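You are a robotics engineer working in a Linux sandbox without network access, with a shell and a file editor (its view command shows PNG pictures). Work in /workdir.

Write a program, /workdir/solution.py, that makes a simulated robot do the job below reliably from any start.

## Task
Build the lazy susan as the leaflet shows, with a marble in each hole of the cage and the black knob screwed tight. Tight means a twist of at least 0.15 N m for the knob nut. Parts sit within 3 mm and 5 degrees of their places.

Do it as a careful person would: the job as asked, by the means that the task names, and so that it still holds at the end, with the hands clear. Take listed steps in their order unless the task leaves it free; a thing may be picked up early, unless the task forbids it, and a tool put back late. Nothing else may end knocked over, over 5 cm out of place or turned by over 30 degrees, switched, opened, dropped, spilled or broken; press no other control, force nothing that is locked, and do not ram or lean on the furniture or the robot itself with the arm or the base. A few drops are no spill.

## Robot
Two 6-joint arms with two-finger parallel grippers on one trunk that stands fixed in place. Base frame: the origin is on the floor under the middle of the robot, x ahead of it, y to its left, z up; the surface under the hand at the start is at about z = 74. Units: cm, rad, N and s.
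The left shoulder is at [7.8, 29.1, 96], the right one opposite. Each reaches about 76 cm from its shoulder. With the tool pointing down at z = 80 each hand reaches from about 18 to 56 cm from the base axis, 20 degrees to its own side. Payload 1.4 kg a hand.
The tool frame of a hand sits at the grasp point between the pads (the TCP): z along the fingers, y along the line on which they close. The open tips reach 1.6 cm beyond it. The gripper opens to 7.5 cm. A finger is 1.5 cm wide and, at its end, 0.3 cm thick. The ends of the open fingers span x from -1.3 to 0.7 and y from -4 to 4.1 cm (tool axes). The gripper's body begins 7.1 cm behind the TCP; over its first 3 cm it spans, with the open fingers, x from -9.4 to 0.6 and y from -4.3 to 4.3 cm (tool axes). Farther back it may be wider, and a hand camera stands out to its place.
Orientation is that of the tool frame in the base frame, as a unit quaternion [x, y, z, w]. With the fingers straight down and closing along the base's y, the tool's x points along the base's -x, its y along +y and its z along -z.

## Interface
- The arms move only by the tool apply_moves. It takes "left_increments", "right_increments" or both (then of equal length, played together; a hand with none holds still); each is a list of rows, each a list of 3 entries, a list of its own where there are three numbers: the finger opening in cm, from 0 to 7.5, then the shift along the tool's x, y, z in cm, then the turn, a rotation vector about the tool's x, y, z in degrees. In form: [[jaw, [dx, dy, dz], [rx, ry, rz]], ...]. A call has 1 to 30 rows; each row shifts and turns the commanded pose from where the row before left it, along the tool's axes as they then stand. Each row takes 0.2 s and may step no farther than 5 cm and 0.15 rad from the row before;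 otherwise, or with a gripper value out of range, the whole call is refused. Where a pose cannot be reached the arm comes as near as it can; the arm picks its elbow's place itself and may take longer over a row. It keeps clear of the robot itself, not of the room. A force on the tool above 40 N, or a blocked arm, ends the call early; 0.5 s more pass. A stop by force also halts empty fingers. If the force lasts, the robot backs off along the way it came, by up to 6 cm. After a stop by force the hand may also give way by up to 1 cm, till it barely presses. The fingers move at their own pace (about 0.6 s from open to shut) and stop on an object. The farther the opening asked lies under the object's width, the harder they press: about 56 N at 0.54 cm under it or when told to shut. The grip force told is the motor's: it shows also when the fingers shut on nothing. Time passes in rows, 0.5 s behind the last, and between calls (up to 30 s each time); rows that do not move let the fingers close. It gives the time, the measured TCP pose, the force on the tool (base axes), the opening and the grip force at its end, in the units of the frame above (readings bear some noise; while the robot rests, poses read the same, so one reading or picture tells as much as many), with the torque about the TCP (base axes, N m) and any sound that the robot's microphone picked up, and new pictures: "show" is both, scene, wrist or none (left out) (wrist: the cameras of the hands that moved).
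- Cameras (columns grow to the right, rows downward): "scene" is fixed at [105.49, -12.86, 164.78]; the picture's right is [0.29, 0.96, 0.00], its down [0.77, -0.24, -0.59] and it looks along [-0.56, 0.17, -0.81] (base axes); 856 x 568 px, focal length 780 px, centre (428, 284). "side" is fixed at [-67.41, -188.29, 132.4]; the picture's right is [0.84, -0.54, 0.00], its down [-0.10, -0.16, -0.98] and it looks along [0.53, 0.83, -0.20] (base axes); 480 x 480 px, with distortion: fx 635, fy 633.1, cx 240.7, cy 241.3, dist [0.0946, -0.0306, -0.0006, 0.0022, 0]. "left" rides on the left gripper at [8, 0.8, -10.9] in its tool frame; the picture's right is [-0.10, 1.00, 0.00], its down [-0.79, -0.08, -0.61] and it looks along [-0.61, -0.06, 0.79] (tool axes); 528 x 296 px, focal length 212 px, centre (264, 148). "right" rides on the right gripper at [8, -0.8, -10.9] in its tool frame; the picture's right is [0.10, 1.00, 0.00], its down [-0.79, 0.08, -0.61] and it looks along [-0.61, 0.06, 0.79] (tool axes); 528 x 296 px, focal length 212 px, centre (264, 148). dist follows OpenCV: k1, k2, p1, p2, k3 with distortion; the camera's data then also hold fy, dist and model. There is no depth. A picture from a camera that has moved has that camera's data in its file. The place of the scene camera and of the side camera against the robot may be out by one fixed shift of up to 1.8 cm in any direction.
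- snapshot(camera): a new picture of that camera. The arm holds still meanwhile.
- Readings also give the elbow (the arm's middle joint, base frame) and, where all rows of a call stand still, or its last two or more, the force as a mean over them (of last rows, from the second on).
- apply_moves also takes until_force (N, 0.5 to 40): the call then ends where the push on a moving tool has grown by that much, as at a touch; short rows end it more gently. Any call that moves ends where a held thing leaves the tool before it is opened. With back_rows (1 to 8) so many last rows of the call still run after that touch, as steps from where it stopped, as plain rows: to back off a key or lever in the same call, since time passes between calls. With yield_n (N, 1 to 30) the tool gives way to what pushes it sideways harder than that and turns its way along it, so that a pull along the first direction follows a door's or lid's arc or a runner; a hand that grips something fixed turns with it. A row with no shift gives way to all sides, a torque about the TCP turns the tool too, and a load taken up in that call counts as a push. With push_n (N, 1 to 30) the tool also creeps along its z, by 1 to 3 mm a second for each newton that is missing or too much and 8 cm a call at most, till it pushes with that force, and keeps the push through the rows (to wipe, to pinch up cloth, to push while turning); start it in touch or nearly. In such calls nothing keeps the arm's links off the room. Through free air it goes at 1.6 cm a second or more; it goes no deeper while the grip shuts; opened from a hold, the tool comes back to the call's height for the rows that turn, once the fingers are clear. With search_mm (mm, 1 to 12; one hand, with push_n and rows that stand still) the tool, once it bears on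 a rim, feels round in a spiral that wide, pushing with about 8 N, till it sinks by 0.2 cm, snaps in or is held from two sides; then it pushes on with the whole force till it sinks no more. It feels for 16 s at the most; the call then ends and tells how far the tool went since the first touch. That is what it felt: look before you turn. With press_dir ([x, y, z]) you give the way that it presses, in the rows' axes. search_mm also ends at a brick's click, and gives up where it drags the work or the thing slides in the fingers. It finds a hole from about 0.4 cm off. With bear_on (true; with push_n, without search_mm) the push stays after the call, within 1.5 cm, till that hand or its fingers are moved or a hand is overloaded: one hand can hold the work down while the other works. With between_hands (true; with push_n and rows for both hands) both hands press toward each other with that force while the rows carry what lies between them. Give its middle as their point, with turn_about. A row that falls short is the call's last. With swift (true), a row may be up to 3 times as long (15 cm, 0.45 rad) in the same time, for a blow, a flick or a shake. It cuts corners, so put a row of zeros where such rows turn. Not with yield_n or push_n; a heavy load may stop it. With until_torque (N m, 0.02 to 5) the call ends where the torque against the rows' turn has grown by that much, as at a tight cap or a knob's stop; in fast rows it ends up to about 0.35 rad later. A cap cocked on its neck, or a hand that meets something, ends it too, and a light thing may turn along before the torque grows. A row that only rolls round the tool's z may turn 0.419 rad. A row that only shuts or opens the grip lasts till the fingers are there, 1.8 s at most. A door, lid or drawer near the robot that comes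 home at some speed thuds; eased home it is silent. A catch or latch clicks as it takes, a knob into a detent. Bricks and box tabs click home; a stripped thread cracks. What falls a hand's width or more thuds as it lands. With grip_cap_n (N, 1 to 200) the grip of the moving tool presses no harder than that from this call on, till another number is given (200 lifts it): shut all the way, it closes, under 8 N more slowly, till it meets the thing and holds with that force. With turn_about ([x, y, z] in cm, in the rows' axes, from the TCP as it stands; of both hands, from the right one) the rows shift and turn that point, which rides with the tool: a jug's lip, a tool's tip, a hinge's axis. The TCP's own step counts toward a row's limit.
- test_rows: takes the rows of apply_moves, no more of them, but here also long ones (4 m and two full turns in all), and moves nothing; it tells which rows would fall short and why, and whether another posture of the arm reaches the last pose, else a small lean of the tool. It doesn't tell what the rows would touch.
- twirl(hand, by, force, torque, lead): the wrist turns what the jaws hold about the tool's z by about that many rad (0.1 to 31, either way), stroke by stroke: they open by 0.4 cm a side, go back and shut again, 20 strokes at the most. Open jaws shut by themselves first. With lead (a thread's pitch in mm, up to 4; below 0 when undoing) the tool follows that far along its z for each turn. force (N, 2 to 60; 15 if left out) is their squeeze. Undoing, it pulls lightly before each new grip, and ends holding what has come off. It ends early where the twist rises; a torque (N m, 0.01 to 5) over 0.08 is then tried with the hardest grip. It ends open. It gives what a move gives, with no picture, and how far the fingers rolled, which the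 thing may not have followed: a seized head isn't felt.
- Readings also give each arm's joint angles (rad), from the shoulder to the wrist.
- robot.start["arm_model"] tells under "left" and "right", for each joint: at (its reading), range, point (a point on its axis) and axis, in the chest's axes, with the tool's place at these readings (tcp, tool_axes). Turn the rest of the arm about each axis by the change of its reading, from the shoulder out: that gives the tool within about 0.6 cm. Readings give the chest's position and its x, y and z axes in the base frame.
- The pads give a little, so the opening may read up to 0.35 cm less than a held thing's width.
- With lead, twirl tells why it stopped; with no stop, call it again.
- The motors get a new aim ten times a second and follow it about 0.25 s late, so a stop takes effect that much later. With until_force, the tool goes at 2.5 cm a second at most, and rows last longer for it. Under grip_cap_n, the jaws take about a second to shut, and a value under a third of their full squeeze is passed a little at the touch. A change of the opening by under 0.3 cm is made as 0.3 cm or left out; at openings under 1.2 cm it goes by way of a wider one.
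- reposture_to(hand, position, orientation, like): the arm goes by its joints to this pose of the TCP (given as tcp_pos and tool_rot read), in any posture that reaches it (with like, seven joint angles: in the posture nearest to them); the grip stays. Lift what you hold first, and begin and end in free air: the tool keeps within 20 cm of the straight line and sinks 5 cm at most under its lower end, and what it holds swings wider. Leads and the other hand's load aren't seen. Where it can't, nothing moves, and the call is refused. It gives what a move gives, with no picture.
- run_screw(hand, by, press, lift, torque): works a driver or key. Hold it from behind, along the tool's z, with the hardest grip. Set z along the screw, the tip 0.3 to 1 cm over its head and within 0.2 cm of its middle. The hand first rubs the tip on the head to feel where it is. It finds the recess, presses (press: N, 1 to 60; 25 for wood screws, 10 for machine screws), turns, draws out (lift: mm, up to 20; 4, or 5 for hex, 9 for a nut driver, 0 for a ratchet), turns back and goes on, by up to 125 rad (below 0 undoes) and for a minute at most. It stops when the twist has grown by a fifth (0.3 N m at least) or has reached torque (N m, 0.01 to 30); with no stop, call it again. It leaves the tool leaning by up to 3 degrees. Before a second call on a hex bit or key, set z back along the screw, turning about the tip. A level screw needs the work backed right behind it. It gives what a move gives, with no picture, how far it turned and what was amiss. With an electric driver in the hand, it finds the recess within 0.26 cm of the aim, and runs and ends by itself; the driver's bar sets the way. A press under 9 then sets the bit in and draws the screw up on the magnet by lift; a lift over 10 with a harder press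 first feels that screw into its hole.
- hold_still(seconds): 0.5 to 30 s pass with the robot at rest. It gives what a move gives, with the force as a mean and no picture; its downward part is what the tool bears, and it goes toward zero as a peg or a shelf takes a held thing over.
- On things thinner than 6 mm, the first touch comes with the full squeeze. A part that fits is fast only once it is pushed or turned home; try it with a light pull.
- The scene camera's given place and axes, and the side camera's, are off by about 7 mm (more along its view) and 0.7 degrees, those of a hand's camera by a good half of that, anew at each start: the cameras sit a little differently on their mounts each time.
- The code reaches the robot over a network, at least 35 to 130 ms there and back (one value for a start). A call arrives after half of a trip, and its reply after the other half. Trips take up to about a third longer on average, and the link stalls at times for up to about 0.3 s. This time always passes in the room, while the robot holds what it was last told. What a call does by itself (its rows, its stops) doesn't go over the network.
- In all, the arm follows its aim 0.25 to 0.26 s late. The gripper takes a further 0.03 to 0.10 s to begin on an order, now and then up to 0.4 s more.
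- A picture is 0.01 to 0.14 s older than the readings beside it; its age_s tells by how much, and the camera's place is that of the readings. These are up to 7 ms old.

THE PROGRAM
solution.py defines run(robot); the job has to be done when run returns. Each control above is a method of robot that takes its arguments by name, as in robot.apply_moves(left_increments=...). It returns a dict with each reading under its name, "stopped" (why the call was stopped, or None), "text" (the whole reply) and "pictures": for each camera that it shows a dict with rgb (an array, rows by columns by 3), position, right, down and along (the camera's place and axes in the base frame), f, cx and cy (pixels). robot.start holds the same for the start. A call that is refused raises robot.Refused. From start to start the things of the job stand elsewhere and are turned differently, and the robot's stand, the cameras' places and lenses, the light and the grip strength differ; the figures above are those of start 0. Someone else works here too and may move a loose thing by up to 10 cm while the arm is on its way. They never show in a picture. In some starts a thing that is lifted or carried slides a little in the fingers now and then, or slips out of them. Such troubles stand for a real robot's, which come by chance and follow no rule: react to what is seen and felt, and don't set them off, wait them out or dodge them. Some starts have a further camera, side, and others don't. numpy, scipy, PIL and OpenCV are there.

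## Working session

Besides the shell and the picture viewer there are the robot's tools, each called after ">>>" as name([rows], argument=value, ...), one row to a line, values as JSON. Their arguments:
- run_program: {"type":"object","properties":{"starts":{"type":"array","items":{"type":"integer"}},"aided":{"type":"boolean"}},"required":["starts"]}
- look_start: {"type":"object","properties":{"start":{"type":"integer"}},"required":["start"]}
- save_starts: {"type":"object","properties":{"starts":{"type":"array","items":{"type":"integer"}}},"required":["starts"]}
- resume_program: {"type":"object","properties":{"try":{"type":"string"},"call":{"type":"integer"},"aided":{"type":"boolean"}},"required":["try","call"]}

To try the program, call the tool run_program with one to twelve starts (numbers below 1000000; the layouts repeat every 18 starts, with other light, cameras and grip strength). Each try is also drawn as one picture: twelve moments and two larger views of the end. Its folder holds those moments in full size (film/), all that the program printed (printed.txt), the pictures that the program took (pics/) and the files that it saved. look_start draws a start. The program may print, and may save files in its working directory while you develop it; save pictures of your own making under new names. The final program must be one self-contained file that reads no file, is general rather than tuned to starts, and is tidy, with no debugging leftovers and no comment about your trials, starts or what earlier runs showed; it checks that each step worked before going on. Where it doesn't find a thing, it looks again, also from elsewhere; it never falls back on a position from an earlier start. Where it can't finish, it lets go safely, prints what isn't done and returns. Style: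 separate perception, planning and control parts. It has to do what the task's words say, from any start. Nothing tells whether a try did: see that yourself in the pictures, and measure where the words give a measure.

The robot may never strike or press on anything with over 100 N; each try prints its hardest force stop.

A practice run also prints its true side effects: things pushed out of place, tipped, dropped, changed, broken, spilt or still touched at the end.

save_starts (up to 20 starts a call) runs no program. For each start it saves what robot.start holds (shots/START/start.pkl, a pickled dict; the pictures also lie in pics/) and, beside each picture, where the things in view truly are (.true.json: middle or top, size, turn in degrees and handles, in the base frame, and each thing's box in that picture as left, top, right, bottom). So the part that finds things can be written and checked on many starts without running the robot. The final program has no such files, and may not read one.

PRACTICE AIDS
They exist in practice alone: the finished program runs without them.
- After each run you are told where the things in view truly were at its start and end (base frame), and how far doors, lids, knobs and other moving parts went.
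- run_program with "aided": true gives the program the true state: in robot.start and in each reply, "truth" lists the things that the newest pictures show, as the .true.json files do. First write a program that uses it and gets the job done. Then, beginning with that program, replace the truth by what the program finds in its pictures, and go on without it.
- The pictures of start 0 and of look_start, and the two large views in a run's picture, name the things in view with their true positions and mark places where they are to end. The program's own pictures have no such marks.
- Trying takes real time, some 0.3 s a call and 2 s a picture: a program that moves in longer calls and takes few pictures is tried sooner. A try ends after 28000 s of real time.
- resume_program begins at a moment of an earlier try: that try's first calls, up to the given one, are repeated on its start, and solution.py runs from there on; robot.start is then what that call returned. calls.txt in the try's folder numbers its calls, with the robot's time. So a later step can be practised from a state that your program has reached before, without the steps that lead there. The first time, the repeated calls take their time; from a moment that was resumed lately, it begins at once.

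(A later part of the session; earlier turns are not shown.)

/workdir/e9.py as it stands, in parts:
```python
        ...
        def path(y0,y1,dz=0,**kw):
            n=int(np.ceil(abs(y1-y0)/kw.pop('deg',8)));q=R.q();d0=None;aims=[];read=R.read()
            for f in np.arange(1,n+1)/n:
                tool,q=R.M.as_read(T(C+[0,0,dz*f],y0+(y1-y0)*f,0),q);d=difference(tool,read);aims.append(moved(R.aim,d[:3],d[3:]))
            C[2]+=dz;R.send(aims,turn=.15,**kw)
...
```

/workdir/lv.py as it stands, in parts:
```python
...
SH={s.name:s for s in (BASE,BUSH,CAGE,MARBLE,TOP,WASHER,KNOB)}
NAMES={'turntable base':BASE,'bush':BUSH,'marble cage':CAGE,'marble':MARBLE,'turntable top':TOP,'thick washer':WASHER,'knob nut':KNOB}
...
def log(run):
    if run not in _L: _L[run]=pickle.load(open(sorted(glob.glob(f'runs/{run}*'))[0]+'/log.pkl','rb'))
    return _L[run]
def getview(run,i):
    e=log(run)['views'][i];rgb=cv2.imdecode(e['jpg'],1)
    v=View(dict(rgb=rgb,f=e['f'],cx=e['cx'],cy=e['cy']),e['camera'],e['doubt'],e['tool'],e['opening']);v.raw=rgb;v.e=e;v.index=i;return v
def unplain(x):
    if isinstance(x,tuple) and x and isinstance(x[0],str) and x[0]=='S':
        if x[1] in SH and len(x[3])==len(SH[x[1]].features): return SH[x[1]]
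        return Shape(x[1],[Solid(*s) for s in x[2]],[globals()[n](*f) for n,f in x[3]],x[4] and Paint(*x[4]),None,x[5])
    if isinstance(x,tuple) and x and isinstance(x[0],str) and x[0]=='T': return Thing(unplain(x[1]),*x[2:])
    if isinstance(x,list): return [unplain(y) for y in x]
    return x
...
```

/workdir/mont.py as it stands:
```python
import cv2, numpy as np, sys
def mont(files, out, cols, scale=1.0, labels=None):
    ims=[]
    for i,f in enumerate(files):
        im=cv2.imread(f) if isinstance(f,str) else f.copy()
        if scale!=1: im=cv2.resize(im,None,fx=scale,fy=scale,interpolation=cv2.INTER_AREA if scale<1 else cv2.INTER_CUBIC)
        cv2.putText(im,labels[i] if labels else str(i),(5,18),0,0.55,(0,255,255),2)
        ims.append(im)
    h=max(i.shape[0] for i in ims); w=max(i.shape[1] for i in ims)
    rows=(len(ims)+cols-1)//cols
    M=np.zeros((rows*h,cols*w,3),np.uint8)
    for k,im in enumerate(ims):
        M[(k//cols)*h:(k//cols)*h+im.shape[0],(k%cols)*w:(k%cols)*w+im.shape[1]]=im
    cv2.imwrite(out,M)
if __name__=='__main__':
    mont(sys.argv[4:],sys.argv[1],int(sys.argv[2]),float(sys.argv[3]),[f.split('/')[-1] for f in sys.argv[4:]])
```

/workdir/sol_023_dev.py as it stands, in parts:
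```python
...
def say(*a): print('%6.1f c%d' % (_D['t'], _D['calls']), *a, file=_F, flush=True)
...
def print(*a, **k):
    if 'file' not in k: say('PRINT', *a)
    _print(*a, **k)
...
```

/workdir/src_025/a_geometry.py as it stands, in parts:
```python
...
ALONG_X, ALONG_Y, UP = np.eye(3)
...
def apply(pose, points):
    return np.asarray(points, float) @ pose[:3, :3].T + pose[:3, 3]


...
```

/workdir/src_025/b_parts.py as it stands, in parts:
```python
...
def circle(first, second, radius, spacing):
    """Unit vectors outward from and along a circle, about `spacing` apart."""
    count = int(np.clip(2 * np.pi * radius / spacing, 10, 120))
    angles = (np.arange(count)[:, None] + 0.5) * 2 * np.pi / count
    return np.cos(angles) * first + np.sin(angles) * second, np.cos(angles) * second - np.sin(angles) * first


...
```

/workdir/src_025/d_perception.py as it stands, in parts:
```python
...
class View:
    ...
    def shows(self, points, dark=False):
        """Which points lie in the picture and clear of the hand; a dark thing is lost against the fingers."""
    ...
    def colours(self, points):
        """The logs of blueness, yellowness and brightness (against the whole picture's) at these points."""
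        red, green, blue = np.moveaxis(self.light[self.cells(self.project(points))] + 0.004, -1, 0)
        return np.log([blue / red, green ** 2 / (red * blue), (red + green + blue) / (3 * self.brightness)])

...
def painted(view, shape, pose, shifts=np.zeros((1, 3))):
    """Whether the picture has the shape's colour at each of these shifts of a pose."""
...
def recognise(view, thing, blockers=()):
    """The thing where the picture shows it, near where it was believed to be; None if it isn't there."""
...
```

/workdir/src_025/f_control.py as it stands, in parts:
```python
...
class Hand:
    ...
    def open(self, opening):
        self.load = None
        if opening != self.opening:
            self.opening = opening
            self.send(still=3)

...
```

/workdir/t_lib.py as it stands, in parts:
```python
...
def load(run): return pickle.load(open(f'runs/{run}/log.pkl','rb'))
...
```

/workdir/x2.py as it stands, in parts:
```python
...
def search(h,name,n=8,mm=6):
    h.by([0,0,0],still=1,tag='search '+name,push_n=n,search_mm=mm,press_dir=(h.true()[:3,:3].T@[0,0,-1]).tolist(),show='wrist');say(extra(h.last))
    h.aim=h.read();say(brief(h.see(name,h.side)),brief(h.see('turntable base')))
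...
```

```bash
cd /workdir && cat > pm.py <<'EOF'
"""paint margins over logged fits"""
from lv import *
import os
from multiprocessing import Pool
def one(run):
    L=log(run);out={}
    for j,n,a,k,r in L['fits']:
        r=unplain(r)
        for x in (r if isinstance(r,list) else [r] if r else []):
            if x.shape.name not in SH or x.support<0.8 or n=='scan' and x.support<0.9: continue
            v=getview(run,j);sh=SH[x.shape.name];pose=v.tool@x.pose if n=='measure_load' else x.pose
            p=sh.paint;pts=apply(pose,p.radius*circle(ALONG_X,ALONG_Y,1,.5)[0]+p.z*UP);s=v.shows(pts)
            if s.sum()<4: continue
            c=v.colours(pts)[:,s]
            out.setdefault((sh.name,v.e.get('side','?')),[]).append(np.r_[np.percentile(c,40,axis=1),np.percentile(c,60,axis=1)])
    return run,out
if __name__=='__main__':
    runs=[os.path.basename(d) for p in sys.argv[1:] for d in sorted(glob.glob(f'runs/{p}*'))]
    res=Pool(8).map(one,runs);pickle.dump(res,open('pm.pkl','wb'))
EOF
nproc; time python pm.py 021 022 023 024 025 026; python - <<'EOF'
import pickle,numpy as np
res=pickle.load(open('/workdir/pm.pkl','rb'))
names=['base','bush','cage','marble','top','washer','knob']
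print('blueness: min of p40 .. max of p60 per run')
for run,out in res:
    s=run.replace('_start',':').ljust(9)
    for n in names:
        a=[x for k,v in out.items() if k[0]==n for x in v]
        s+=' %s %5.2f %5.2f'%(n[:2],np.min(np.array(a)[:,0]),np.max(np.array(a)[:,3])) if a else ' '*15
    print(s)
EOF
```

```text
2
blueness: min of p40 .. max of p60 per run
021:10    ba -0.35  0.00 bu -0.49 -0.01 ca -0.42  0.00 ma  0.72  2.20 to -1.63 -1.10 wa -3.11 -1.59 kn -0.98 -0.32
021:11    ba -0.27 -0.00 bu -0.48 -0.00 ca -0.33 -0.00 ma  1.07  2.39 to -1.35 -1.26 wa -3.11 -1.68 kn -0.36 -0.25
021:4     ba -0.24  0.00 bu -0.57 -0.02 ca -0.24  0.00 ma  1.00  2.56 to -1.45 -1.14 wa -2.95 -0.83 kn -0.62 -0.31
021:5     ba -0.43  0.08 bu -0.67  0.05 ca -0.38  0.08 ma  0.93  2.39 to -1.67 -1.41 wa -3.21 -1.68 kn -0.00  0.05
021:6     ba -0.28  0.01 bu -0.28  0.00 ca -0.23  0.02 ma  1.25  2.23 to -1.62 -1.33 wa -2.94 -1.83 kn -0.17 -0.09
021:7     ba -0.12  0.14 bu -0.55 -0.01 ca -0.24  0.00 ma  0.97  2.18 to -1.39 -1.00 wa -2.93 -0.78 kn -0.80 -0.27
021:8     ba -0.52  0.00 bu -0.49 -0.01 ca -0.15  0.00 ma  0.74  1.86 to -1.90 -1.37 wa -3.19 -1.04 kn -0.52 -0.39
021:9     ba -0.26  0.00 bu -0.44 -0.00 ca -0.23  0.00 ma  0.81  2.49 to -1.63 -1.32 wa -3.10 -0.90 kn -0.45 -0.16
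022:11                                                                                                            
022:12                                                                                                            
022:13                                                                                                            
022:14                                                                                                            
022:15                                                                                                            
022:16                                                                                                            
022:17                                                                                                            
022:22                                                                                                            
022:23                                                                                                            
022:26                                                                                                            
023:11    ba -0.31  0.00 bu -0.49 -0.00 ca -0.32  0.00 ma  1.07  2.25 to -1.55 -1.10 wa -3.10 -0.37 kn -0.83 -0.15
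023:12    ba -0.50  0.12 bu -0.51  0.08 ca -0.11  0.14 ma  0.93  2.41 to -1.89 -1.63 wa -3.02 -0.27 kn -0.48 -0.00
023:13    ba -0.32  0.12 bu -0.58  0.02 ca -0.00  0.11 ma  0.96  2.45 to -1.56 -1.40 wa -2.84 -0.04 kn -0.42  0.11
023:14    ba -0.31  0.00 bu -0.50 -0.00 ca -0.29  0.00 ma  1.15  2.45 to -1.56 -1.03 wa -2.92 -0.11 kn -0.77 -0.16
023:15    ba -0.25  0.04 bu -0.69  0.01 ca -0.24  0.01 ma  0.96  2.21 to -1.63 -1.48 wa -2.55  0.03 kn -0.37 -0.04
023:16    ba -0.35  0.08 bu -0.54  0.01 ca -0.14  0.01 ma  1.11  2.32 to -1.74 -1.38 wa -2.98 -1.61 kn -0.53  0.00
023:17    ba -0.20  0.09 bu -0.28 -0.00 ca -0.27  0.05 ma  1.04  2.20 to -1.35 -1.20 wa -2.94 -0.50 kn -0.70 -0.13
023:18    ba -0.45  0.03 bu -0.70 -0.00 ca -0.23  0.04 ma  0.92  2.18 to -1.60 -1.00 wa -3.23 -0.00 kn -0.90 -0.26
024:1009  ba -0.51  0.00 bu -0.32 -0.01 ca -0.32  0.00 ma  0.69  2.16 to -1.86 -0.75 wa -1.61 -0.00 kn -0.83 -0.12
024:1010  ba -0.40  0.07 bu -0.51  0.03 ca -0.37  0.07 ma  0.67  2.09 to -1.32 -1.20 wa -3.13 -1.11 kn -0.78 -0.03
024:1011  ba -0.53  0.00 bu -0.85 -0.01 ca -0.42 -0.00 ma  0.74  2.02 to -1.74 -1.08 wa -2.41 -0.34 kn -0.86 -0.34
024:1012  ba -0.39  0.00                                                                                          
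024:1013  ba -0.67 -0.20 bu -0.92 -0.20 ca -0.66 -0.15 ma  0.85  2.19 to -2.13 -1.66 wa -3.02 -0.20 kn -0.64 -0.33
024:1014  ba -0.44  0.00 bu -0.40 -0.00 ca -0.42  0.00 ma  0.90  2.10 to -1.73 -1.42 wa -2.91 -0.18 kn -0.64 -0.26
024:1015  ba -0.15  0.13 bu -0.57  0.01 ca -0.25  0.02 ma  1.04  2.21 to -1.40 -0.98 wa -2.83 -0.77 kn -0.70 -0.15
024:1016  ba -0.31  0.08 bu -0.39  0.03 ca -0.21  0.05 ma  1.08  2.38 to -1.54 -1.11 wa -2.93 -0.66 kn -0.60 -0.11
024:1017  ba -0.38  0.00 bu -0.58 -0.01 ca -0.34 -0.00 ma  0.94  1.96 to -1.56 -0.81 wa -3.21 -0.21 kn -0.63 -0.16
024:1018  ba -0.22  0.07 bu -0.25  0.04 ca -0.25  0.07 ma  1.05  2.25 to -1.46 -1.06 wa -2.86 -0.15 kn -0.96 -0.09
025:1010  ba -0.40  0.07 bu -0.49 -0.00 ca -0.38  0.07 ma  0.67  2.14 to -1.62 -1.21 wa -3.12 -0.07 kn -0.77 -0.03
025:1012  ba -0.44  0.03 bu -0.55 -0.01 ca -0.43 -0.11 ma  0.60  2.66 to -1.89 -1.66 wa -2.98 -0.00 kn -0.85 -0.18
025:1015  ba -0.12  0.13 bu -0.63  0.01 ca -0.26  0.02 ma  1.02  2.21 to -1.41 -0.98 wa -2.81 -0.75 kn -0.64 -0.15
025:1016  ba -0.31  0.05 bu -0.40  0.01 ca -0.23  0.08 ma  1.10  2.51 to -1.54 -1.11 wa -2.93 -0.69 kn -0.42 -0.09
025:1017  ba -0.37 -0.00 bu -0.58 -0.02 ca -0.36  0.00 ma  0.99  2.41 to -1.56 -1.37 wa -3.21 -0.16 kn -0.75 -0.23
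025:13    ba -0.31  0.11 bu -0.37  0.09 ca  0.03  0.11 ma  1.09  2.51 to -1.53 -1.41 wa -2.84 -0.11 kn -0.46  0.11
026:2016  ba -0.56  0.02 bu -0.82 -0.01 ca -0.39  0.00 ma  0.79  2.13 to -1.77 -1.14 wa -3.37 -0.77 kn -0.85 -0.32
026:2017  ba -0.23  0.00 bu -0.46 -0.01 ca -0.23 -0.00 ma  1.01  2.16 to -1.47 -0.86 wa -2.54 -0.19 kn -0.48 -0.07
026:2018  ba -0.25  0.13 bu -0.31  0.13 ca -0.06  0.11 ma  0.93  2.39 to -1.54 -1.44 wa -2.83  0.09 kn -0.50  0.06
026:2019  ba -0.49  0.00 bu -0.79 -0.00 ca -0.50  0.00 ma  0.88  2.12 to -1.79 -1.37 wa -3.19 -1.24 kn -0.85 -0.28
026:2020  ba -0.23  0.02 bu -0.38 -0.00 ca -0.22  0.01 ma  0.88  2.68 to -1.30 -1.02 wa -2.80  0.01 kn -0.76 -0.14
026:2021  ba -0.70 -0.00 bu -0.86 -0.05 ca -0.58 -0.00 ma  0.83  2.12 to -1.68 -1.33 wa -3.16 -0.02 kn -0.66 -0.19
026:2022  ba -0.43  0.00 bu -0.60  0.02 ca -0.23  0.01 ma  0.42  2.12 to -1.69 -1.49 wa -3.09 -0.41 kn -0.75 -0.16
026:2023  ba -0.11  0.13 bu -0.51 -0.00 ca -0.28  0.00 ma  0.87  2.18 to -1.29 -0.82 wa -2.83 -0.00 kn -0.79 -0.17
026:2027  ba -0.34  0.00 bu -0.54 -0.00 ca -0.20  0.00 ma  0.92  2.39 to -1.65 -0.95 wa -2.95 -0.31 kn -1.04 -0.04
026:2028  ba -0.86 -0.20 bu -1.05 -0.19 ca -0.70 -0.25 ma  0.68  1.65 to -1.61 -1.56 wa -3.41 -2.07 kn -0.75 -0.69
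026:2029  ba -0.31  0.06 bu -0.62  0.05 ca -0.05  0.05 ma  1.06  2.40 to -1.54 -1.41 wa -3.00 -0.01 kn -0.52  0.02
026:2030  ba -0.72  0.00 bu -0.59 -0.04 ca -0.43 -0.00 ma  0.73  2.23 to -1.97 -1.20 wa -1.90 -0.11 kn -0.75 -0.31
real	0m19.318s
user	0m35.995s
sys	0m1.678s
```

```bash
cd /workdir && cat dev.py; cat start0/pics/000_right.json | head -c 1500
```

```text
# ---- development hooks
import pickle, sys, time, traceback
np.set_printoptions(precision=2, suppress=True, linewidth=220)
_NAMES = {'base': 'turntable base', 'stack': 'turntable base', 'bush': 'bush', 'cage': 'marble cage', 'marble': 'marble', 'top': 'turntable top', 'washer': 'thick washer', 'knob': 'knob nut'}
_D = dict(views=[], fits=[], truth=[], t=0, calls=0, depth=0, job=None)
_F = open('say.txt', 'w')
def say(*a): print('%6.1f c%d' % (_D['t'], _D['calls']), *a, file=_F, flush=True)
def _caller(skip=('send', 'nudge', 'follow', 'w', '_caller', 'apply_moves', '<lambda>', '<genexpr>', '<listcomp>'), n=3):
    return '<'.join([f.name for f in traceback.extract_stack()[::-1] if f.name not in skip][:n])
def _truth(shape, pose, T=None):
    ts = [t for t in (T or _D['truth']) if t['name'] == _NAMES.get(shape.name)]
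    if not ts: return ''
    h = 9.6 if shape.name == 'stack' else shape.height
    c = apply(pose, [0, 0, h / 2]); t = min(ts, key=lambda t: np.linalg.norm(c - t['centre']))
    return 'err %s tilt %s/%.1f' % (c - t['centre'], t['tilt'], lean_of(pose) / DEG)
class _Robot:
    def __init__(s, r): s.r = r; s.start = r.start; s.Refused = r.Refused
    def apply_moves(s, **kw):
        rep = s.r.apply_moves(**kw); side = 'left' if 'left_increments' in kw else 'right'; rows = kw[side + '_increments']
        _D['t'] = rep['time_s']; _D['calls'] += 1
        if rep.get('pictures') and 'truth' in rep: _D['truth'] = rep['truth']
        h = [h for h in _D['job'].hands if h.side == side][0]; old = h.reply; h.reply = rep
        extra = [l for l in rep['text'].split('\n') if not l.startswith(('left_', 'right_', 'chest', 'time', 'right j', 'left j', 'truth', 'taken'))]
        P = h.pose
        say(' .', side[0], _caller(), 'n', len(rows), 'p', P[:3, 3], 'yt %.0f %.0f' % (yaw_of(P) / DEG, np.arccos(-P[2, 2]) / DEG), 'lag', difference(h.reading, h.aim)[:3], 'F', np.array(rep[side + '_ft_force']), 'Tz', rep[side + '_torque'][2], 'w', rep[side + '_grip_width'], ' '.join(extra)[:300])
        if extra: say('EXTRA', ' | '.join(extra)[:400])
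        h.reply = old
        return rep
_look = Hand.look
def look(s, *a, **k):
    v = _look(s, *a, **k); p = s.reply['pictures'][s.side]; v.index = len(_D['views'])
    _D['views'].append(dict(jpg=cv2.imencode('.png', p['rgb'])[1], f=p['f'], cx=p['cx'], cy=p['cy'], camera=v.camera, doubt=v.doubt, tool=v.tool, opening=v.opening, side=s.side, truth=s.reply.get('truth'), tag=_caller(('look', '_caller')), t=_D['t'], call=_D['calls'], joints=s.joints, reading=s.reading))
    say('LOOK', v.index, s.side, _D['views'][-1]['tag']); return v
Hand.look = look
def _plain(x):
    if isinstance(x, Shape): return ('S', x.name, [tuple(s) for s in x.solids], [(type(f).__name__, tuple(f)) for f in x.features], x.paint and tuple(x.paint), x.silhouette)
    if isinstance(x, Thing): return ('T', _plain(x.shape), *x[1:])
    if isinstance(x, (list, tuple)): return [_plain(y) for y in x]
    return None if callable(x) else x
def _wrap(name):
    f = globals()[name]
    def w(view, *a, **k):
        _D['depth'] += 1; t0 = time.process_time()
        try: r = f(view, *a, **k)
        finally: _D['depth'] -= 1
        if _D['depth'] == 0 or name == 'scan':
            _D['fits'].append((view.index, name, _plain(a), {q: _plain(x) for q, x in k.items()}, _plain(r)))
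            sh = a[0] if isinstance(a[0], Shape) else a[0].shape
            if not r and name != 'scan': say('FIT', view.index, name, sh.name, 'NONE')
            for x in (r if isinstance(r, list) else [r] if r else []):
                P = view.tool @ x.pose if name == 'measure_load' else x.pose
                say('FIT', view.index, name, sh.name, P[:3, 3], 'sup %.2f' % x.support, 'sd', np.sqrt(np.diag(x.covariance))[:3], _truth(sh, P), ('moved %s %s' % (difference(x.pose, a[0].pose)[:3], difference(x.pose, a[0].pose)[3:] / DEG)) if name == 'measure_load' else '', '%.1fs' % (time.process_time() - t0))
        return r
    globals()[name] = w
for _n in ('recognise', 'scan', 'find_again', 'measure_load'): _wrap(_n)
_init = Job.__init__
def _jinit(s, r): _init(s, r); _D['job'] = s
Job.__init__ = _jinit
_print = print
def print(*a, **k):
    if 'file' not in k: say('PRINT', *a)
    _print(*a, **k)
_run = run
def run(robot):
    t0 = time.time()
    try: _run(_Robot(robot))
    except Exception: say(traceback.format_exc()); _print(traceback.format_exc()[-600:])
    finally:
        say('END real %.0f cpu %.0f views %d' % (time.time() - t0, time.process_time(), len(_D['views'])))
        for h in _D['job'].hands: say('ERRORS', h.side, h.model.errors[:10] / DEG, h.model.errors[10:13], h.model.errors[13:16] / DEG, h.model.errors[16:19], h.model.errors[19:] / DEG, h.model.origin, difference(h.model.mount, h.given_mount)[:3])
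        pickle.dump(dict(views=_D['views'], fits=_D['fits']), open('log.pkl', 'wb'))
{"position": [17.89, -47.01, 107.16], "right": [-0.0877, 0.9962, -0.0054], "down": [0.7908, 0.0729, 0.6077], "along": [0.6058, 0.049, -0.7941], "f": 212.1, "cx": 264.0, "cy": 148.0, "age_s": 0.044}
```

```bash
cd /workdir && python - <<'EOF'
import pickle,numpy as np
np.set_printoptions(precision=2,suppress=True,linewidth=200)
res=pickle.load(open('/workdir/pm.pkl','rb'))
for n,col,lowside in [('bush',2,1),('knob',5,0),('washer',1,1),('marble',0,1),('top',3,0),('top',0,1),('knob',0,1),('knob',3,0)]:
    per=[]
    for run,out in res:
        a=np.array([x for k,v in out.items() if k[0]==n for x in v])
        if len(a): per.append((a[:,col].min() if lowside else a[:,col].max(),np.median(a[:,col])))
    per=np.array(per);s=1 if lowside else -1
    print(n,col,'extreme',s*np.sort(s*per[:,0])[:10],'medians',s*np.sort(s*per[:,1])[:5])
EOF
cat > pw.py <<'EOF'
"""re-run all logged failed recognise calls without paint"""
from lv import *
import os
from multiprocessing import Pool
def one(run):
    L=log(run);out=[]
    for j,n,a,k,r in L['fits']:
        if n not in('recognise','find_again') or a[0][1][1] not in SH: continue
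        if r and n=='recognise': continue
        a=unplain(a);k={q:unplain(x) for q,x in k.items() if x is not None};v=getview(run,j);sh=SH[a[0].shape.name]
        bare=copy(sh);bare.paint=None
        bl=a[1] if n=='recognise' and len(a)>1 else a[2] if len(a)>2 else k.get('blockers',())
        f=recognise(v,a[0]._replace(shape=bare),bl)
        if f and not painted(v,sh,f.pose)[0]:
            p=sh.paint;pts=apply(f.pose,p.radius*circle(ALONG_X,ALONG_Y,1,.5)[0]+p.z*UP);s=v.shows(pts);c=v.colours(pts)[:,s]
            err=''
            if v.e['truth']:
                nm={s.name:k for k,s in NAMES.items()}[sh.name];ts=[x for x in v.e['truth'] if x['name']==nm]
                if ts: cc=apply(f.pose,[0,0,sh.height/2]);x=min(ts,key=lambda x:np.linalg.norm(cc-x['centre']));err=cc-x['centre']
            out.append('%s v%d %s %s sup %.2f shown %d col %s err %s'%(run,j,v.e['tag'][:20],sh.name,f.support,s.sum(),np.median(c,1) if s.any() else '',err))
    return out
if __name__=='__main__':
    runs=[os.path.basename(d) for p in sys.argv[1:] for d in sorted(glob.glob(f'runs/{p}*'))]
    for o in Pool(2).map(one,runs):
        for l in o: print(l)
EOF
time python pw.py 023 024 025 026
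```

```text
bush 2 extreme [-0.93 -0.88 -0.69 -0.61 -0.59 -0.46 -0.43 -0.36 -0.34 -0.34] medians [-0.22  0.13  0.16  0.35  0.36]
knob 5 extreme [ 0.15  0.14 -0.07 -0.71 -0.9  -0.91 -0.96 -0.97 -0.98 -1.02] medians [-0.91 -1.22 -1.33 -1.36 -1.38]
washer 1 extreme [-0.04 -0.03 -0.   -0.    0.    0.    0.    0.01  0.01  0.01] medians [0.07 0.21 0.35 0.48 0.62]
marble 0 extreme [0.42 0.6  0.67 0.67 0.68 0.69 0.72 0.73 0.74 0.74] medians [0.91 1.18 1.22 1.24 1.25]
top 3 extreme [-0.75 -0.81 -0.82 -0.86 -0.95 -0.98 -0.98 -1.   -1.   -1.02] medians [-1.15 -1.2  -1.21 -1.22 -1.23]
top 0 extreme [-2.13 -1.97 -1.9  -1.89 -1.89 -1.86 -1.79 -1.77 -1.74 -1.74] medians [-1.89 -1.87 -1.87 -1.75 -1.74]
knob 0 extreme [-1.04 -0.98 -0.96 -0.9  -0.86 -0.85 -0.85 -0.85 -0.83 -0.83] medians [-0.88 -0.75 -0.65 -0.63 -0.62]
knob 3 extreme [ 0.11  0.11  0.06  0.05  0.02  0.   -0.   -0.03 -0.03 -0.04] medians [ 0.05  0.02  0.01 -0.04 -0.05]
024_start1009 v115 go_over_stack<screw_ knob sup 0.96 shown 12 col [-0.52 -0.11 -2.93] err [-0.37 -0.66  0.08]
024_start1009 v115 go_over_stack<screw_ knob sup 0.96 shown 12 col [-0.52 -0.11 -2.93] err [-0.41 -0.72  0.15]
026_start2028 v11 calibrate<move_base< base sup 0.94 shown 12 col [-0.87  0.07 -0.13] err 
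026_start2028 v26 calibrate<learn_site base sup 0.89 shown 12 col [-0.9   0.06  0.34] err 
026_start2028 v27 calibrate<learn_site base sup 0.94 shown 12 col [-0.86  0.07  0.08] err 
026_start2028 v54 attempt<repeat<add cage sup 1.00 shown 12 col [-0.78  0.11  1.25] err 
026_start2028 v54 attempt<repeat<add cage sup 1.00 shown 12 col [-0.78  0.11  1.25] err 
026_start2028 v54 attempt<repeat<add cage sup 1.00 shown 12 col [-0.78  0.11  1.25] err 
026_start2028 v54 attempt<repeat<add cage sup 1.00 shown 12 col [-0.78  0.11  1.25] err 
real	1m0.625s
user	1m46.446s
sys	0m3.298s
```

```bash
cd /workdir && cat mock.py; cat ed.py
```

```text
"""offline logic test: mock.py layout [event ...]; events: slip:NAME[:lying|:upside] , move:PHASE:dx:dy"""
import sys,pickle,json,glob,os
k=sys.argv[1];EV=[e.split(':') for e in sys.argv[2:]]
exec(open('solution.py').read() if os.environ.get('HOOKS') else open('solution.py').read().split('# ---- development hooks')[0])
np.set_printoptions(precision=2,suppress=True,linewidth=200)
start=pickle.load(open(f'shots/{k}/start.pkl','rb'))
NM={'turntable base':BASE,'bush':BUSH,'marble cage':CAGE,'marble':MARBLE,'turntable top':TOP,'thick washer':WASHER,'knob nut':KNOB}
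T=json.load(open(glob.glob(f'shots/{k}/pics/*scene.true.json')[0]));T=T if isinstance(T,list) else T['things']
class O:
    def __init__(s,shape,pose): s.shape,s.pose,s.on=shape,pose,False
W=[O(NM[t['name']],upright(np.array(t['centre'])-[0,0,NM[t['name']].height/2],t['yaw']*DEG)) for t in T if t['name'] in NM]
base=[o for o in W if o.shape is BASE][0];rng=np.random.default_rng(0)
def shift_base(G):
    for o in W:
        if o is base or o.on: o.pose=G@o.pose
class Robot:
    Refused=type('Refused',(Exception,),{})
    def __init__(s):
        s.start=start;s.rep=dict(start);s.h={};s.t=0;s.n=0;s.turn=0
        for side in ('left','right'):
            P=make_pose(start[side+'_tcp_pos'],Rotation.from_quat(start[side+'_tool_rot']).as_matrix())
            s.h[side]=dict(cmd=P,P=P,M=ArmModel(start,side,np.eye(4)),q=np.array(start[side+'_joint angles'])[JOINTS],o=None,w=7.5)
    def floor(s,o,P):
        d=apart(P[:3,3],base.pose[:3,3]);b=base.pose[2,3]
        if o is base: return 74
        if o.shape is MARBLE or lean_of(P)>.5: return -99
        if d<0.15 or (d<.5 and o.pose[2,3]<b+ENTRIES[o.shape]-.1): return b+(9.15-s.turn/360*.125 if o.shape is KNOB else SEATS[o.shape])
        return b+ENTRIES[o.shape] if d<1.6 else 74
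    def apply_moves(s,show=None,**kw):
        side='left' if 'left_increments' in kw else 'right';h=s.h[side];rows=kw[side+'_increments'];assert 0<len(rows)<=30
        text='';stop=None;F=0;Tz=.08;s.n+=1
        for jaw,d,r in rows:
            assert 0<=jaw<=7.5 and np.linalg.norm(d)<=5 and np.linalg.norm(r)*DEG<=.15,(jaw,d,r)
            h['cmd']=h['cmd']@make_pose(d,rotation(np.array(r)*DEG));s.t+=.2;P=h['cmd'];o=h['o']
            if o:
                Q=P@h['rel'];pen=max(s.floor(o,Q)-Q[2,3],0);F=30*pen;P=raised(P,pen)
            q=h['M'].solve(P,h['q'])
            if q is None or not h['M'].clears_body(moved(P,[1.5,0,0])): text='out of reach';continue
            if o:
                if o is base: shift_base(P@h['rel']@np.linalg.inv(o.pose))
                else: o.pose=P@h['rel']
                if o.shape is KNOB and apart(o.pose[:3,3],base.pose[:3,3])<.5 and o.pose[2,3]<83.3: s.turn+=(yaw_of(h['P'])-yaw_of(P))/DEG;Tz=.08+max(s.turn-2300,0)*.012
                for e in EV:
                    if e[0]=='slip' and e[1]==o.shape.name and o.pose[2,3]>(78 if o is base else 84):
                        e[0]='done';h['o']=None;h['w']=0;stop='left the tool';p=np.r_[o.pose[:2,3]+[-3,2],74];o.pose=upright(p);print('  [slip]',o.shape.name,p)
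                        if e[2:]==['lying']: o.pose=make_pose(p+[0,0,1.0 if o.shape is BUSH else 1.14],rotation(rng.uniform(-3,3)*UP)@rotation([0,(90 if o.shape is BUSH else 73)*DEG,0]))
                        if e[2:]==['upside']: o.pose=make_pose(p+[0,0,o.shape.height],rotation([0,np.pi,0]))
            h['P'],h['q']=P,q
            if jaw>0:
                if h['o']: s.drop(h['o'])
                h['o']=None;h['w']=jaw
            elif not h['o'] and h['w']>0:
                def dist(o):
                    ax=apply(inverse(P)@o.pose,np.linspace(0,o.shape.height,20)[:,None]*UP);return np.linalg.norm(ax-[0,0,.7],axis=1).min()+.3*o.on*(o.shape is not KNOB)+.1*(o is base)
                o=min(W,key=dist);h['w']=0
                if dist(o)<1.0: h['o'],h['rel'],h['w']=o,inverse(P)@o.pose,o.shape.grip.width;o.on=False
            if stop or Tz>.4 and 'until_torque' in kw: stop=stop or 'torque';break
        if stop or text: h['cmd']=h['P']
        for e in EV:
            if e[0]=='move' and sum(o.on for o in W)>=int(e[1]) and base.pose[0,3]<40 and len(rows)>8 and h['o'] is not base and (len(e)<5 or h['o']):
                e[0]='done';shift_base(make_pose([float(e[2]),float(e[3]),0]));print('  [moved]',base.pose[:3,3])
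        s.t+=.5;q=h['q'];s.rep=dict(s.rep,stopped=stop,text=text,time_s=s.t)
        s.rep.update({side+'_tcp_pos':h['P'][:3,3],side+'_tool_rot':Rotation.from_matrix(h['P'][:3,:3]).as_quat(),side+'_joint angles':np.insert(q,2,0),side+'_grip_width':h['w'],side+'_ft_force':[0,0,F],side+'_torque':[0,0,Tz]})
        return s.rep
    def drop(s,o):
        b=base.pose
        if o is base: return
        if o.shape is MARBLE:
            for hole in HOLES:
                if apart(apply(b,[*hole,0]),o.pose[:3,3])<.7: o.pose=b@make_pose([*hole,2]);o.on=True;return
        elif apart(o.pose[:3,3],b[:3,3])<.5: o.on=True;o.pose[:2,3]=b[:2,3];return
        o.pose=upright(np.r_[o.pose[:2,3],74]) if lean_of(o.pose)<.2 else o.pose
R=Robot()
real_scan,real_locate=scan,locate
def world(shape): return [o for o in W if o.shape.name==shape.name or (shape.name=='stack' and o is base)]
def locate(view,shape,prior,cov,blockers=()):
    if not isinstance(shape,Shape): return Thing(shape,prior,cov,0)
    o=min(world(shape),key=lambda o:np.linalg.norm(o.pose[:3,3]-prior[:3,3]))
    tilt=np.cross(prior[:3,2],o.pose[:3,2]);ok=np.linalg.norm(o.pose[:3,3]-prior[:3,3])<1.8 and (prior[:3,2]@o.pose[:3,2]>.9 or shape is MARBLE)
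    P=moved(make_pose(o.pose[:3,3],prior[:3,:3]),rng.normal(0,.04,3),tilt)
    return Thing(shape,P,spread(.03,.03,.003,.01),.95) if ok else Thing(shape,prior,cov,0)
def refine(view,shape,pose,prior,cov,*a): return locate(view,shape,pose,cov)
def match(view,shape,pose,shifts,*a): return np.array([np.cos(6*(heading(pose[:3,0])-heading(base.pose[:3,0])))])
def painted(*a): return [True]
def scan(view,shape,place,reach,rise=.5,blockers=(),**k):
    if not hasattr(scan,shape.name): setattr(scan,shape.name,real_once(view,shape,place,reach))
    return [Thing(shape,o.pose.copy(),spread(.2,.2,.003,.01),.95) for o in world(shape) if apart(o.pose[:3,3],place)<reach and lean_of(o.pose)<.2 and abs(o.pose[2,3]-place[2])<2 and view.shows(o.pose[None,:3,3])[0]]
_real={}
exec(open('solution.py').read().split('# ---- development hooks')[0],_real)
def real_once(view,shape,place,reach):
    sh=_real.get(shape.name.upper()) or _real['assembly']([]);return _real['scan'](view,sh,place,12)
def filled_holes(view,stack,before): return [h for h in HOLES if any(apart(apply(stack.pose,[*h,0]),o.pose[:3,3])<.8 for o in world(MARBLE))]
if os.path.exists('mock2.py'): exec(open('mock2.py').read())
run(R)
print('t %.0f calls %d'%(R.t,R.n),'on:',[o.shape.name[:2] for o in W if o.on],'base',base.pose[:3,3],'turn %.0f'%R.turn)
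A,B,C,D,E,F,G=['src/'+n for n in ('a_geometry.py','b_parts.py','c_arm.py','d_perception.py','e_planning.py','f_control.py','g_job.py')]
def sub(f,a,b):
    s=open(f).read(); assert s.count(a)==1,(f,s.count(a),a); open(f,'w').write(s.replace(a,b))
def between(f,a,b,new):
    s=open(f).read(); assert s.count(a)==1,(f,s.count(a),a); i=s.index(a); j=s.index(b,i+1) if b else len(s); open(f,'w').write(s[:i]+new+s[j:])
```

```bash
cd /workdir && cat s.sh; for r in 025_start1016 026_start2018 026_start2027; do echo == $r; grep -n -B6 'slipped' runs/$r/say.txt | cut -c1-250; done
```

```text
#!/bin/bash
# s.sh run from to [width] : log lines of calls from..to
f=$(ls -d /workdir/runs/$1* | head -1)/say.txt
awk -v a=$2 -v b=$3 '{c=substr($2,2)+0; if (c>=a && c<=b) print}' $f | grep -v 'EXTRA\|LOOK' | sed -E 's/ +/ /g; s/\[ /[/g; s/ \]/]/g; s/<(attempt|repeat|fill_cage|add_marble|run|add)//g; s/^ ?[0-9.]+ //' | cut -c1-${4:-170}
== 025_start1016
330- 319.9 c178  . r advance<grasp<fetch n 4 p [ 61.27 -24.7   77.46] yt 6 24 lag [-0.22  0.07  0.28] F [-10.7  -0.6   2.3] Tz 0.05 w 5.97 
331- 321.1 c179  . r advance<grasp<fetch n 3 p [ 61.49 -24.62  76.97] yt 6 24 lag [-0.18  0.11  0.26] F [-10.9  -0.4   1.7] Tz 0.04 w 5.97 
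332- 322.5 c180  . r shut<grasp<fetch n 3 p [ 61.57 -24.67  77.  ] yt 5 24 lag [-0.1   0.06  0.29] F [-6.8 -1.3  3.1] Tz 0.06 w 3.69 
333- 324.3 c181  . r move<fetch<attempt n 6 p [ 61.46 -24.63  78.69] yt 5 23 lag [-0.21  0.1  -0.52] F [ 1.8  0.2 -4.5] Tz 0.07 w 3.69 
334- 327.6 c182  . r travel<line_up<thread n 19 p [ 45.96 -12.02  87.76] yt 27 23 lag [ 16.24 -13.57  -0.77] F [ 1.2  0.  -0.2] Tz -0.04 w 0.0 stopped in row 10 (right hand): the held thing left the tool; the commanded pose is now the measured one
335- 327.6 c182 EXTRA stopped in row 10 (right hand): the held thing left the tool; the commanded pose is now the measured one
336: 327.6 c182 PRINT Trying again: the cage slipped out of the fingers.
--
387- 372.1 c208  . r advance<grasp<fetch n 4 p [ 49.9  -15.52  78.56] yt 18 1 lag [-0.09  0.14  0.31] F [-1.4 -0.1  3.4] Tz -0.01 w 6.01 
388- 373.2 c209  . r advance<grasp<fetch n 3 p [ 49.85 -15.54  77.84] yt 18 1 lag [-0.15  0.13  0.18] F [0.8 0.5 2.8] Tz 0.06 w 6.01 
389- 374.9 c210  . r shut<grasp<fetch n 3 p [ 49.87 -15.59  77.82] yt 18 1 lag [-0.13  0.08  0.16] F [-7.9 -2.2  2.8] Tz 0.06 w 3.69 
390- 376.6 c211  . r move<fetch<attempt n 6 p [ 50.09 -15.56  79.7 ] yt 18 1 lag [ 0.09  0.12 -0.46] F [10.9  3.9 -2.8] Tz 0.06 w 3.69 
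391- 378.2 c212  . r travel<line_up<thread n 14 p [ 49.29 -15.28  86.32] yt 19 1 lag [ 19.7  -16.98  -2.05] F [-6.9 -3.7 -0.5] Tz -0.02 w 0.0 stopped in row 4 (right hand): the held thing left the tool; the commanded pose is now the measured one
392- 378.2 c212 EXTRA stopped in row 4 (right hand): the held thing left the tool; the commanded pose is now the measured one
393: 378.2 c212 PRINT Trying again: the cage slipped out of the fingers.
== 026_start2018
359- 338.6 c192  . r advance<grasp<fetch n 3 p [ 61.78 -29.68  77.27] yt 0 23 lag [-0.35  0.21  0.03] F [-11.5   0.2   2.9] Tz 0.08 w 5.95 
360- 339.6 c193  . r advance<grasp<fetch n 2 p [ 62.09 -29.69  77.23] yt 0 24 lag [-0.15  0.15  0.05] F [-12.7   0.5   3.5] Tz 0.05 w 5.95 
361- 341.1 c194  . r shut<grasp<fetch n 3 p [ 62.17 -29.71  77.25] yt 0 24 lag [-0.06  0.14  0.07] F [-6.7  0.5  3.6] Tz 0.05 w 3.71 
362- 342.9 c195  . r move<fetch<attempt n 6 p [ 61.95 -29.68  78.9 ] yt 0 23 lag [-0.29  0.17 -0.77] F [ 1.1  0.7 -5.2] Tz 0.03 w 3.71 
363- 344.8 c196  . r travel<line_up<thread n 20 p [ 61.34 -28.42  87.37] yt 2 24 lag [ 30.74 -29.79  -1.74] F [-12.   -1.4  -1.6] Tz 0.03 w 0.0 stopped in row 4 (right hand): the held thing left the tool; the commanded pose is now the measured one
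364- 344.8 c196 EXTRA stopped in row 4 (right hand): the held thing left the tool; the commanded pose is now the measured one
365: 344.8 c196 PRINT Trying again: the cage slipped out of the fingers.
== 026_start2027
328- 321.9 c180  . r advance<grasp<fetch n 4 p [ 60.4  -30.61  77.64] yt -1 20 lag [-0.28  0.13  0.05] F [-11.1   0.4   0.1] Tz 0.07 w 6.0 
329- 323.0 c181  . r advance<grasp<fetch n 3 p [ 60.85 -30.64  77.22] yt -1 20 lag [-0.05  0.12  0.08] F [1.8 0.1 2. ] Tz 0.05 w 6.0 
330- 324.4 c182  . r shut<grasp<fetch n 3 p [ 60.84 -30.6   77.21] yt -1 20 lag [-0.06  0.16  0.07] F [ 5.5 -0.6  2.3] Tz 0.06 w 3.7 
331- 326.2 c183  . r move<fetch<attempt n 6 p [ 60.76 -30.63  78.96] yt -1 20 lag [-0.14  0.12 -0.68] F [ 1.1 -0.3 -4.5] Tz 0.04 w 3.7 
332- 328.4 c184  . r travel<line_up<thread n 20 p [ 56.46 -27.42  87.19] yt 3 19 lag [ 27.19 -27.88  -1.7 ] F [5.  0.6 0.4] Tz -0.02 w 0.0 stopped in row 5 (right hand): the held thing left the tool; the commanded pose is now the measured one
333- 328.4 c184 EXTRA stopped in row 5 (right hand): the held thing left the tool; the commanded pose is now the measured one
334: 328.4 c184 PRINT Trying again: the cage slipped out of the fingers.
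```

```bash
cd /workdir && python - <<'EOF'
import re,glob,numpy as np,collections
S=collections.defaultdict(list)
for f in sorted(glob.glob('runs/02[13456]*/say.txt')):
    for l in open(f):
        m=re.search(r'c(\d+) FIT \d+ measure_load (\w+) .*sup ([\d.]+).*moved \[(.*?)\] \[(.*?)\]',l)
        if m:
            d=np.array(m[4].split(),float);r=np.array(m[5].split(),float)
            S[m[2]].append((f[5:-8],int(m[1]),float(m[3]),d,r))
for k,v in S.items():
    d=np.array([x[3] for x in v]);r=np.array([x[4] for x in v])
    print(k,len(v),'mean',d.mean(0).round(2),r.mean(0).round(1),'sd',d.std(0).round(2),r.std(0).round(1))
    for x in v:
        if np.abs(x[3]-np.median(d,0)).max()>0.35 or np.abs(x[4]-np.median(r,0))[1]>4: print('    ',*x)
EOF
```

```text
bush 45 mean [0.   0.04 0.03] [-0.3 -0.2  0.3] sd [0.12 0.04 0.19] [0.4 0.6 0.3]
     025_start1015 155 1.0 [0.76 0.08 1.11] [-0.66  0.97  0.57]
cage 44 mean [-0.03  0.    0.04] [-0.1 -0.3  0.1] sd [0.05 0.01 0.05] [0.4 0.5 1. ]
marble 247 mean [ 0.03 -0.01  0.04] [-0.  0.  0.] sd [0.13 0.04 0.22] [0. 0. 0.]
     021_start10 237 0.91 [ 0.48 -0.05 -0.48] [-0.03 -0.    0.01]
     021_start10 367 0.57 [ 0.47  0.02 -0.65] [ 0. -0.  0.]
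     021_start11 348 1.0 [-0.28 -0.02  0.57] [-0.    0.    0.01]
     021_start11 484 1.0 [-0.3  -0.02  0.61] [-0.01  0.   -0.  ]
     021_start11 621 1.0 [-0.34 -0.02  0.58] [-0.01  0.    0.01]
     021_start4 305 0.95 [ 0.34  0.01 -0.4 ] [ 0. -0. -0.]
     021_start5 261 0.99 [ 0.57 -0.03 -0.96] [-0.   -0.    0.01]
     021_start5 335 0.76 [ 0.16  0.03 -0.39] [ 0.01 -0.   -0.01]
     021_start6 285 1.0 [ 0.36 -0.01 -0.45] [-0. -0. -0.]
     021_start6 334 0.9 [ 0.37 -0.01 -0.61] [-0. -0.  0.]
     021_start7 326 0.83 [-0.43  0.02  0.64] [ 0.01  0.   -0.  ]
     021_start9 259 1.0 [ 0.4  -0.03 -0.56] [-0.01 -0.    0.01]
     021_start9 312 0.95 [ 0.37  0.02 -0.55] [0.01 0.   0.  ]
     023_start18 251 0.86 [ 0.45 -0.02 -0.48] [-0.   -0.    0.01]
     024_start1011 360 0.56 [-0.06  0.   -0.49] [0. 0. 0.]
     024_start1014 294 1.0 [ 0.18  0.   -0.37] [ 0. -0. -0.]
     024_start1015 272 0.94 [ 0.42 -0.04 -0.56] [-0.02 -0.   -0.  ]
     024_start1017 343 0.76 [-0.05 -0.01 -0.3 ] [-0.  0. -0.]
     025_start1010 319 0.94 [ 0.27 -0.01 -0.39] [-0. -0.  0.]
     025_start1012 358 1.0 [ 0.54 -0.02 -0.62] [-0.01 -0.   -0.01]
     025_start1015 482 0.59 [ 0.35 -0.06 -0.7 ] [-0.01 -0.    0.01]
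     026_start2016 308 0.9 [-0.55  0.04  0.82] [0. 0. 0.]
     026_start2016 334 0.74 [-0.5   0.03  0.97] [0.02 0.   0.01]
     026_start2017 306 0.86 [ 0.29 -0.02 -0.37] [0.01 0.   0.  ]
     026_start2021 320 0.89 [-0.36 -0.01  0.22] [-0.  0. -0.]
top 40 mean [ 0.03 -0.01 -0.  ] [ 0.1 -0.3 -0. ] sd [0.04 0.01 0.06] [0.1 0.2 0. ]
washer 34 mean [-0.02  0.01 -0.  ] [-0.1  0.2  0. ] sd [0.07 0.01 0.04] [0.2 0.2 0.1]
knob 34 mean [-0.04  0.   -0.02] [-0.  -0.4 -0. ] sd [0.1  0.01 0.16] [0.1 0.5 0. ]
     024_start1015 493 0.81 [ 0.13 -0.03 -0.65] [0.17 0.05 0.  ]
     024_start1017 498 0.83 [ 0.2  -0.03 -0.49] [ 0.07 -0.25 -0.01]
     024_start1017 638 1.0 [-0.36 -0.01  0.45] [ 0.17 -3.33  0.  ]
```

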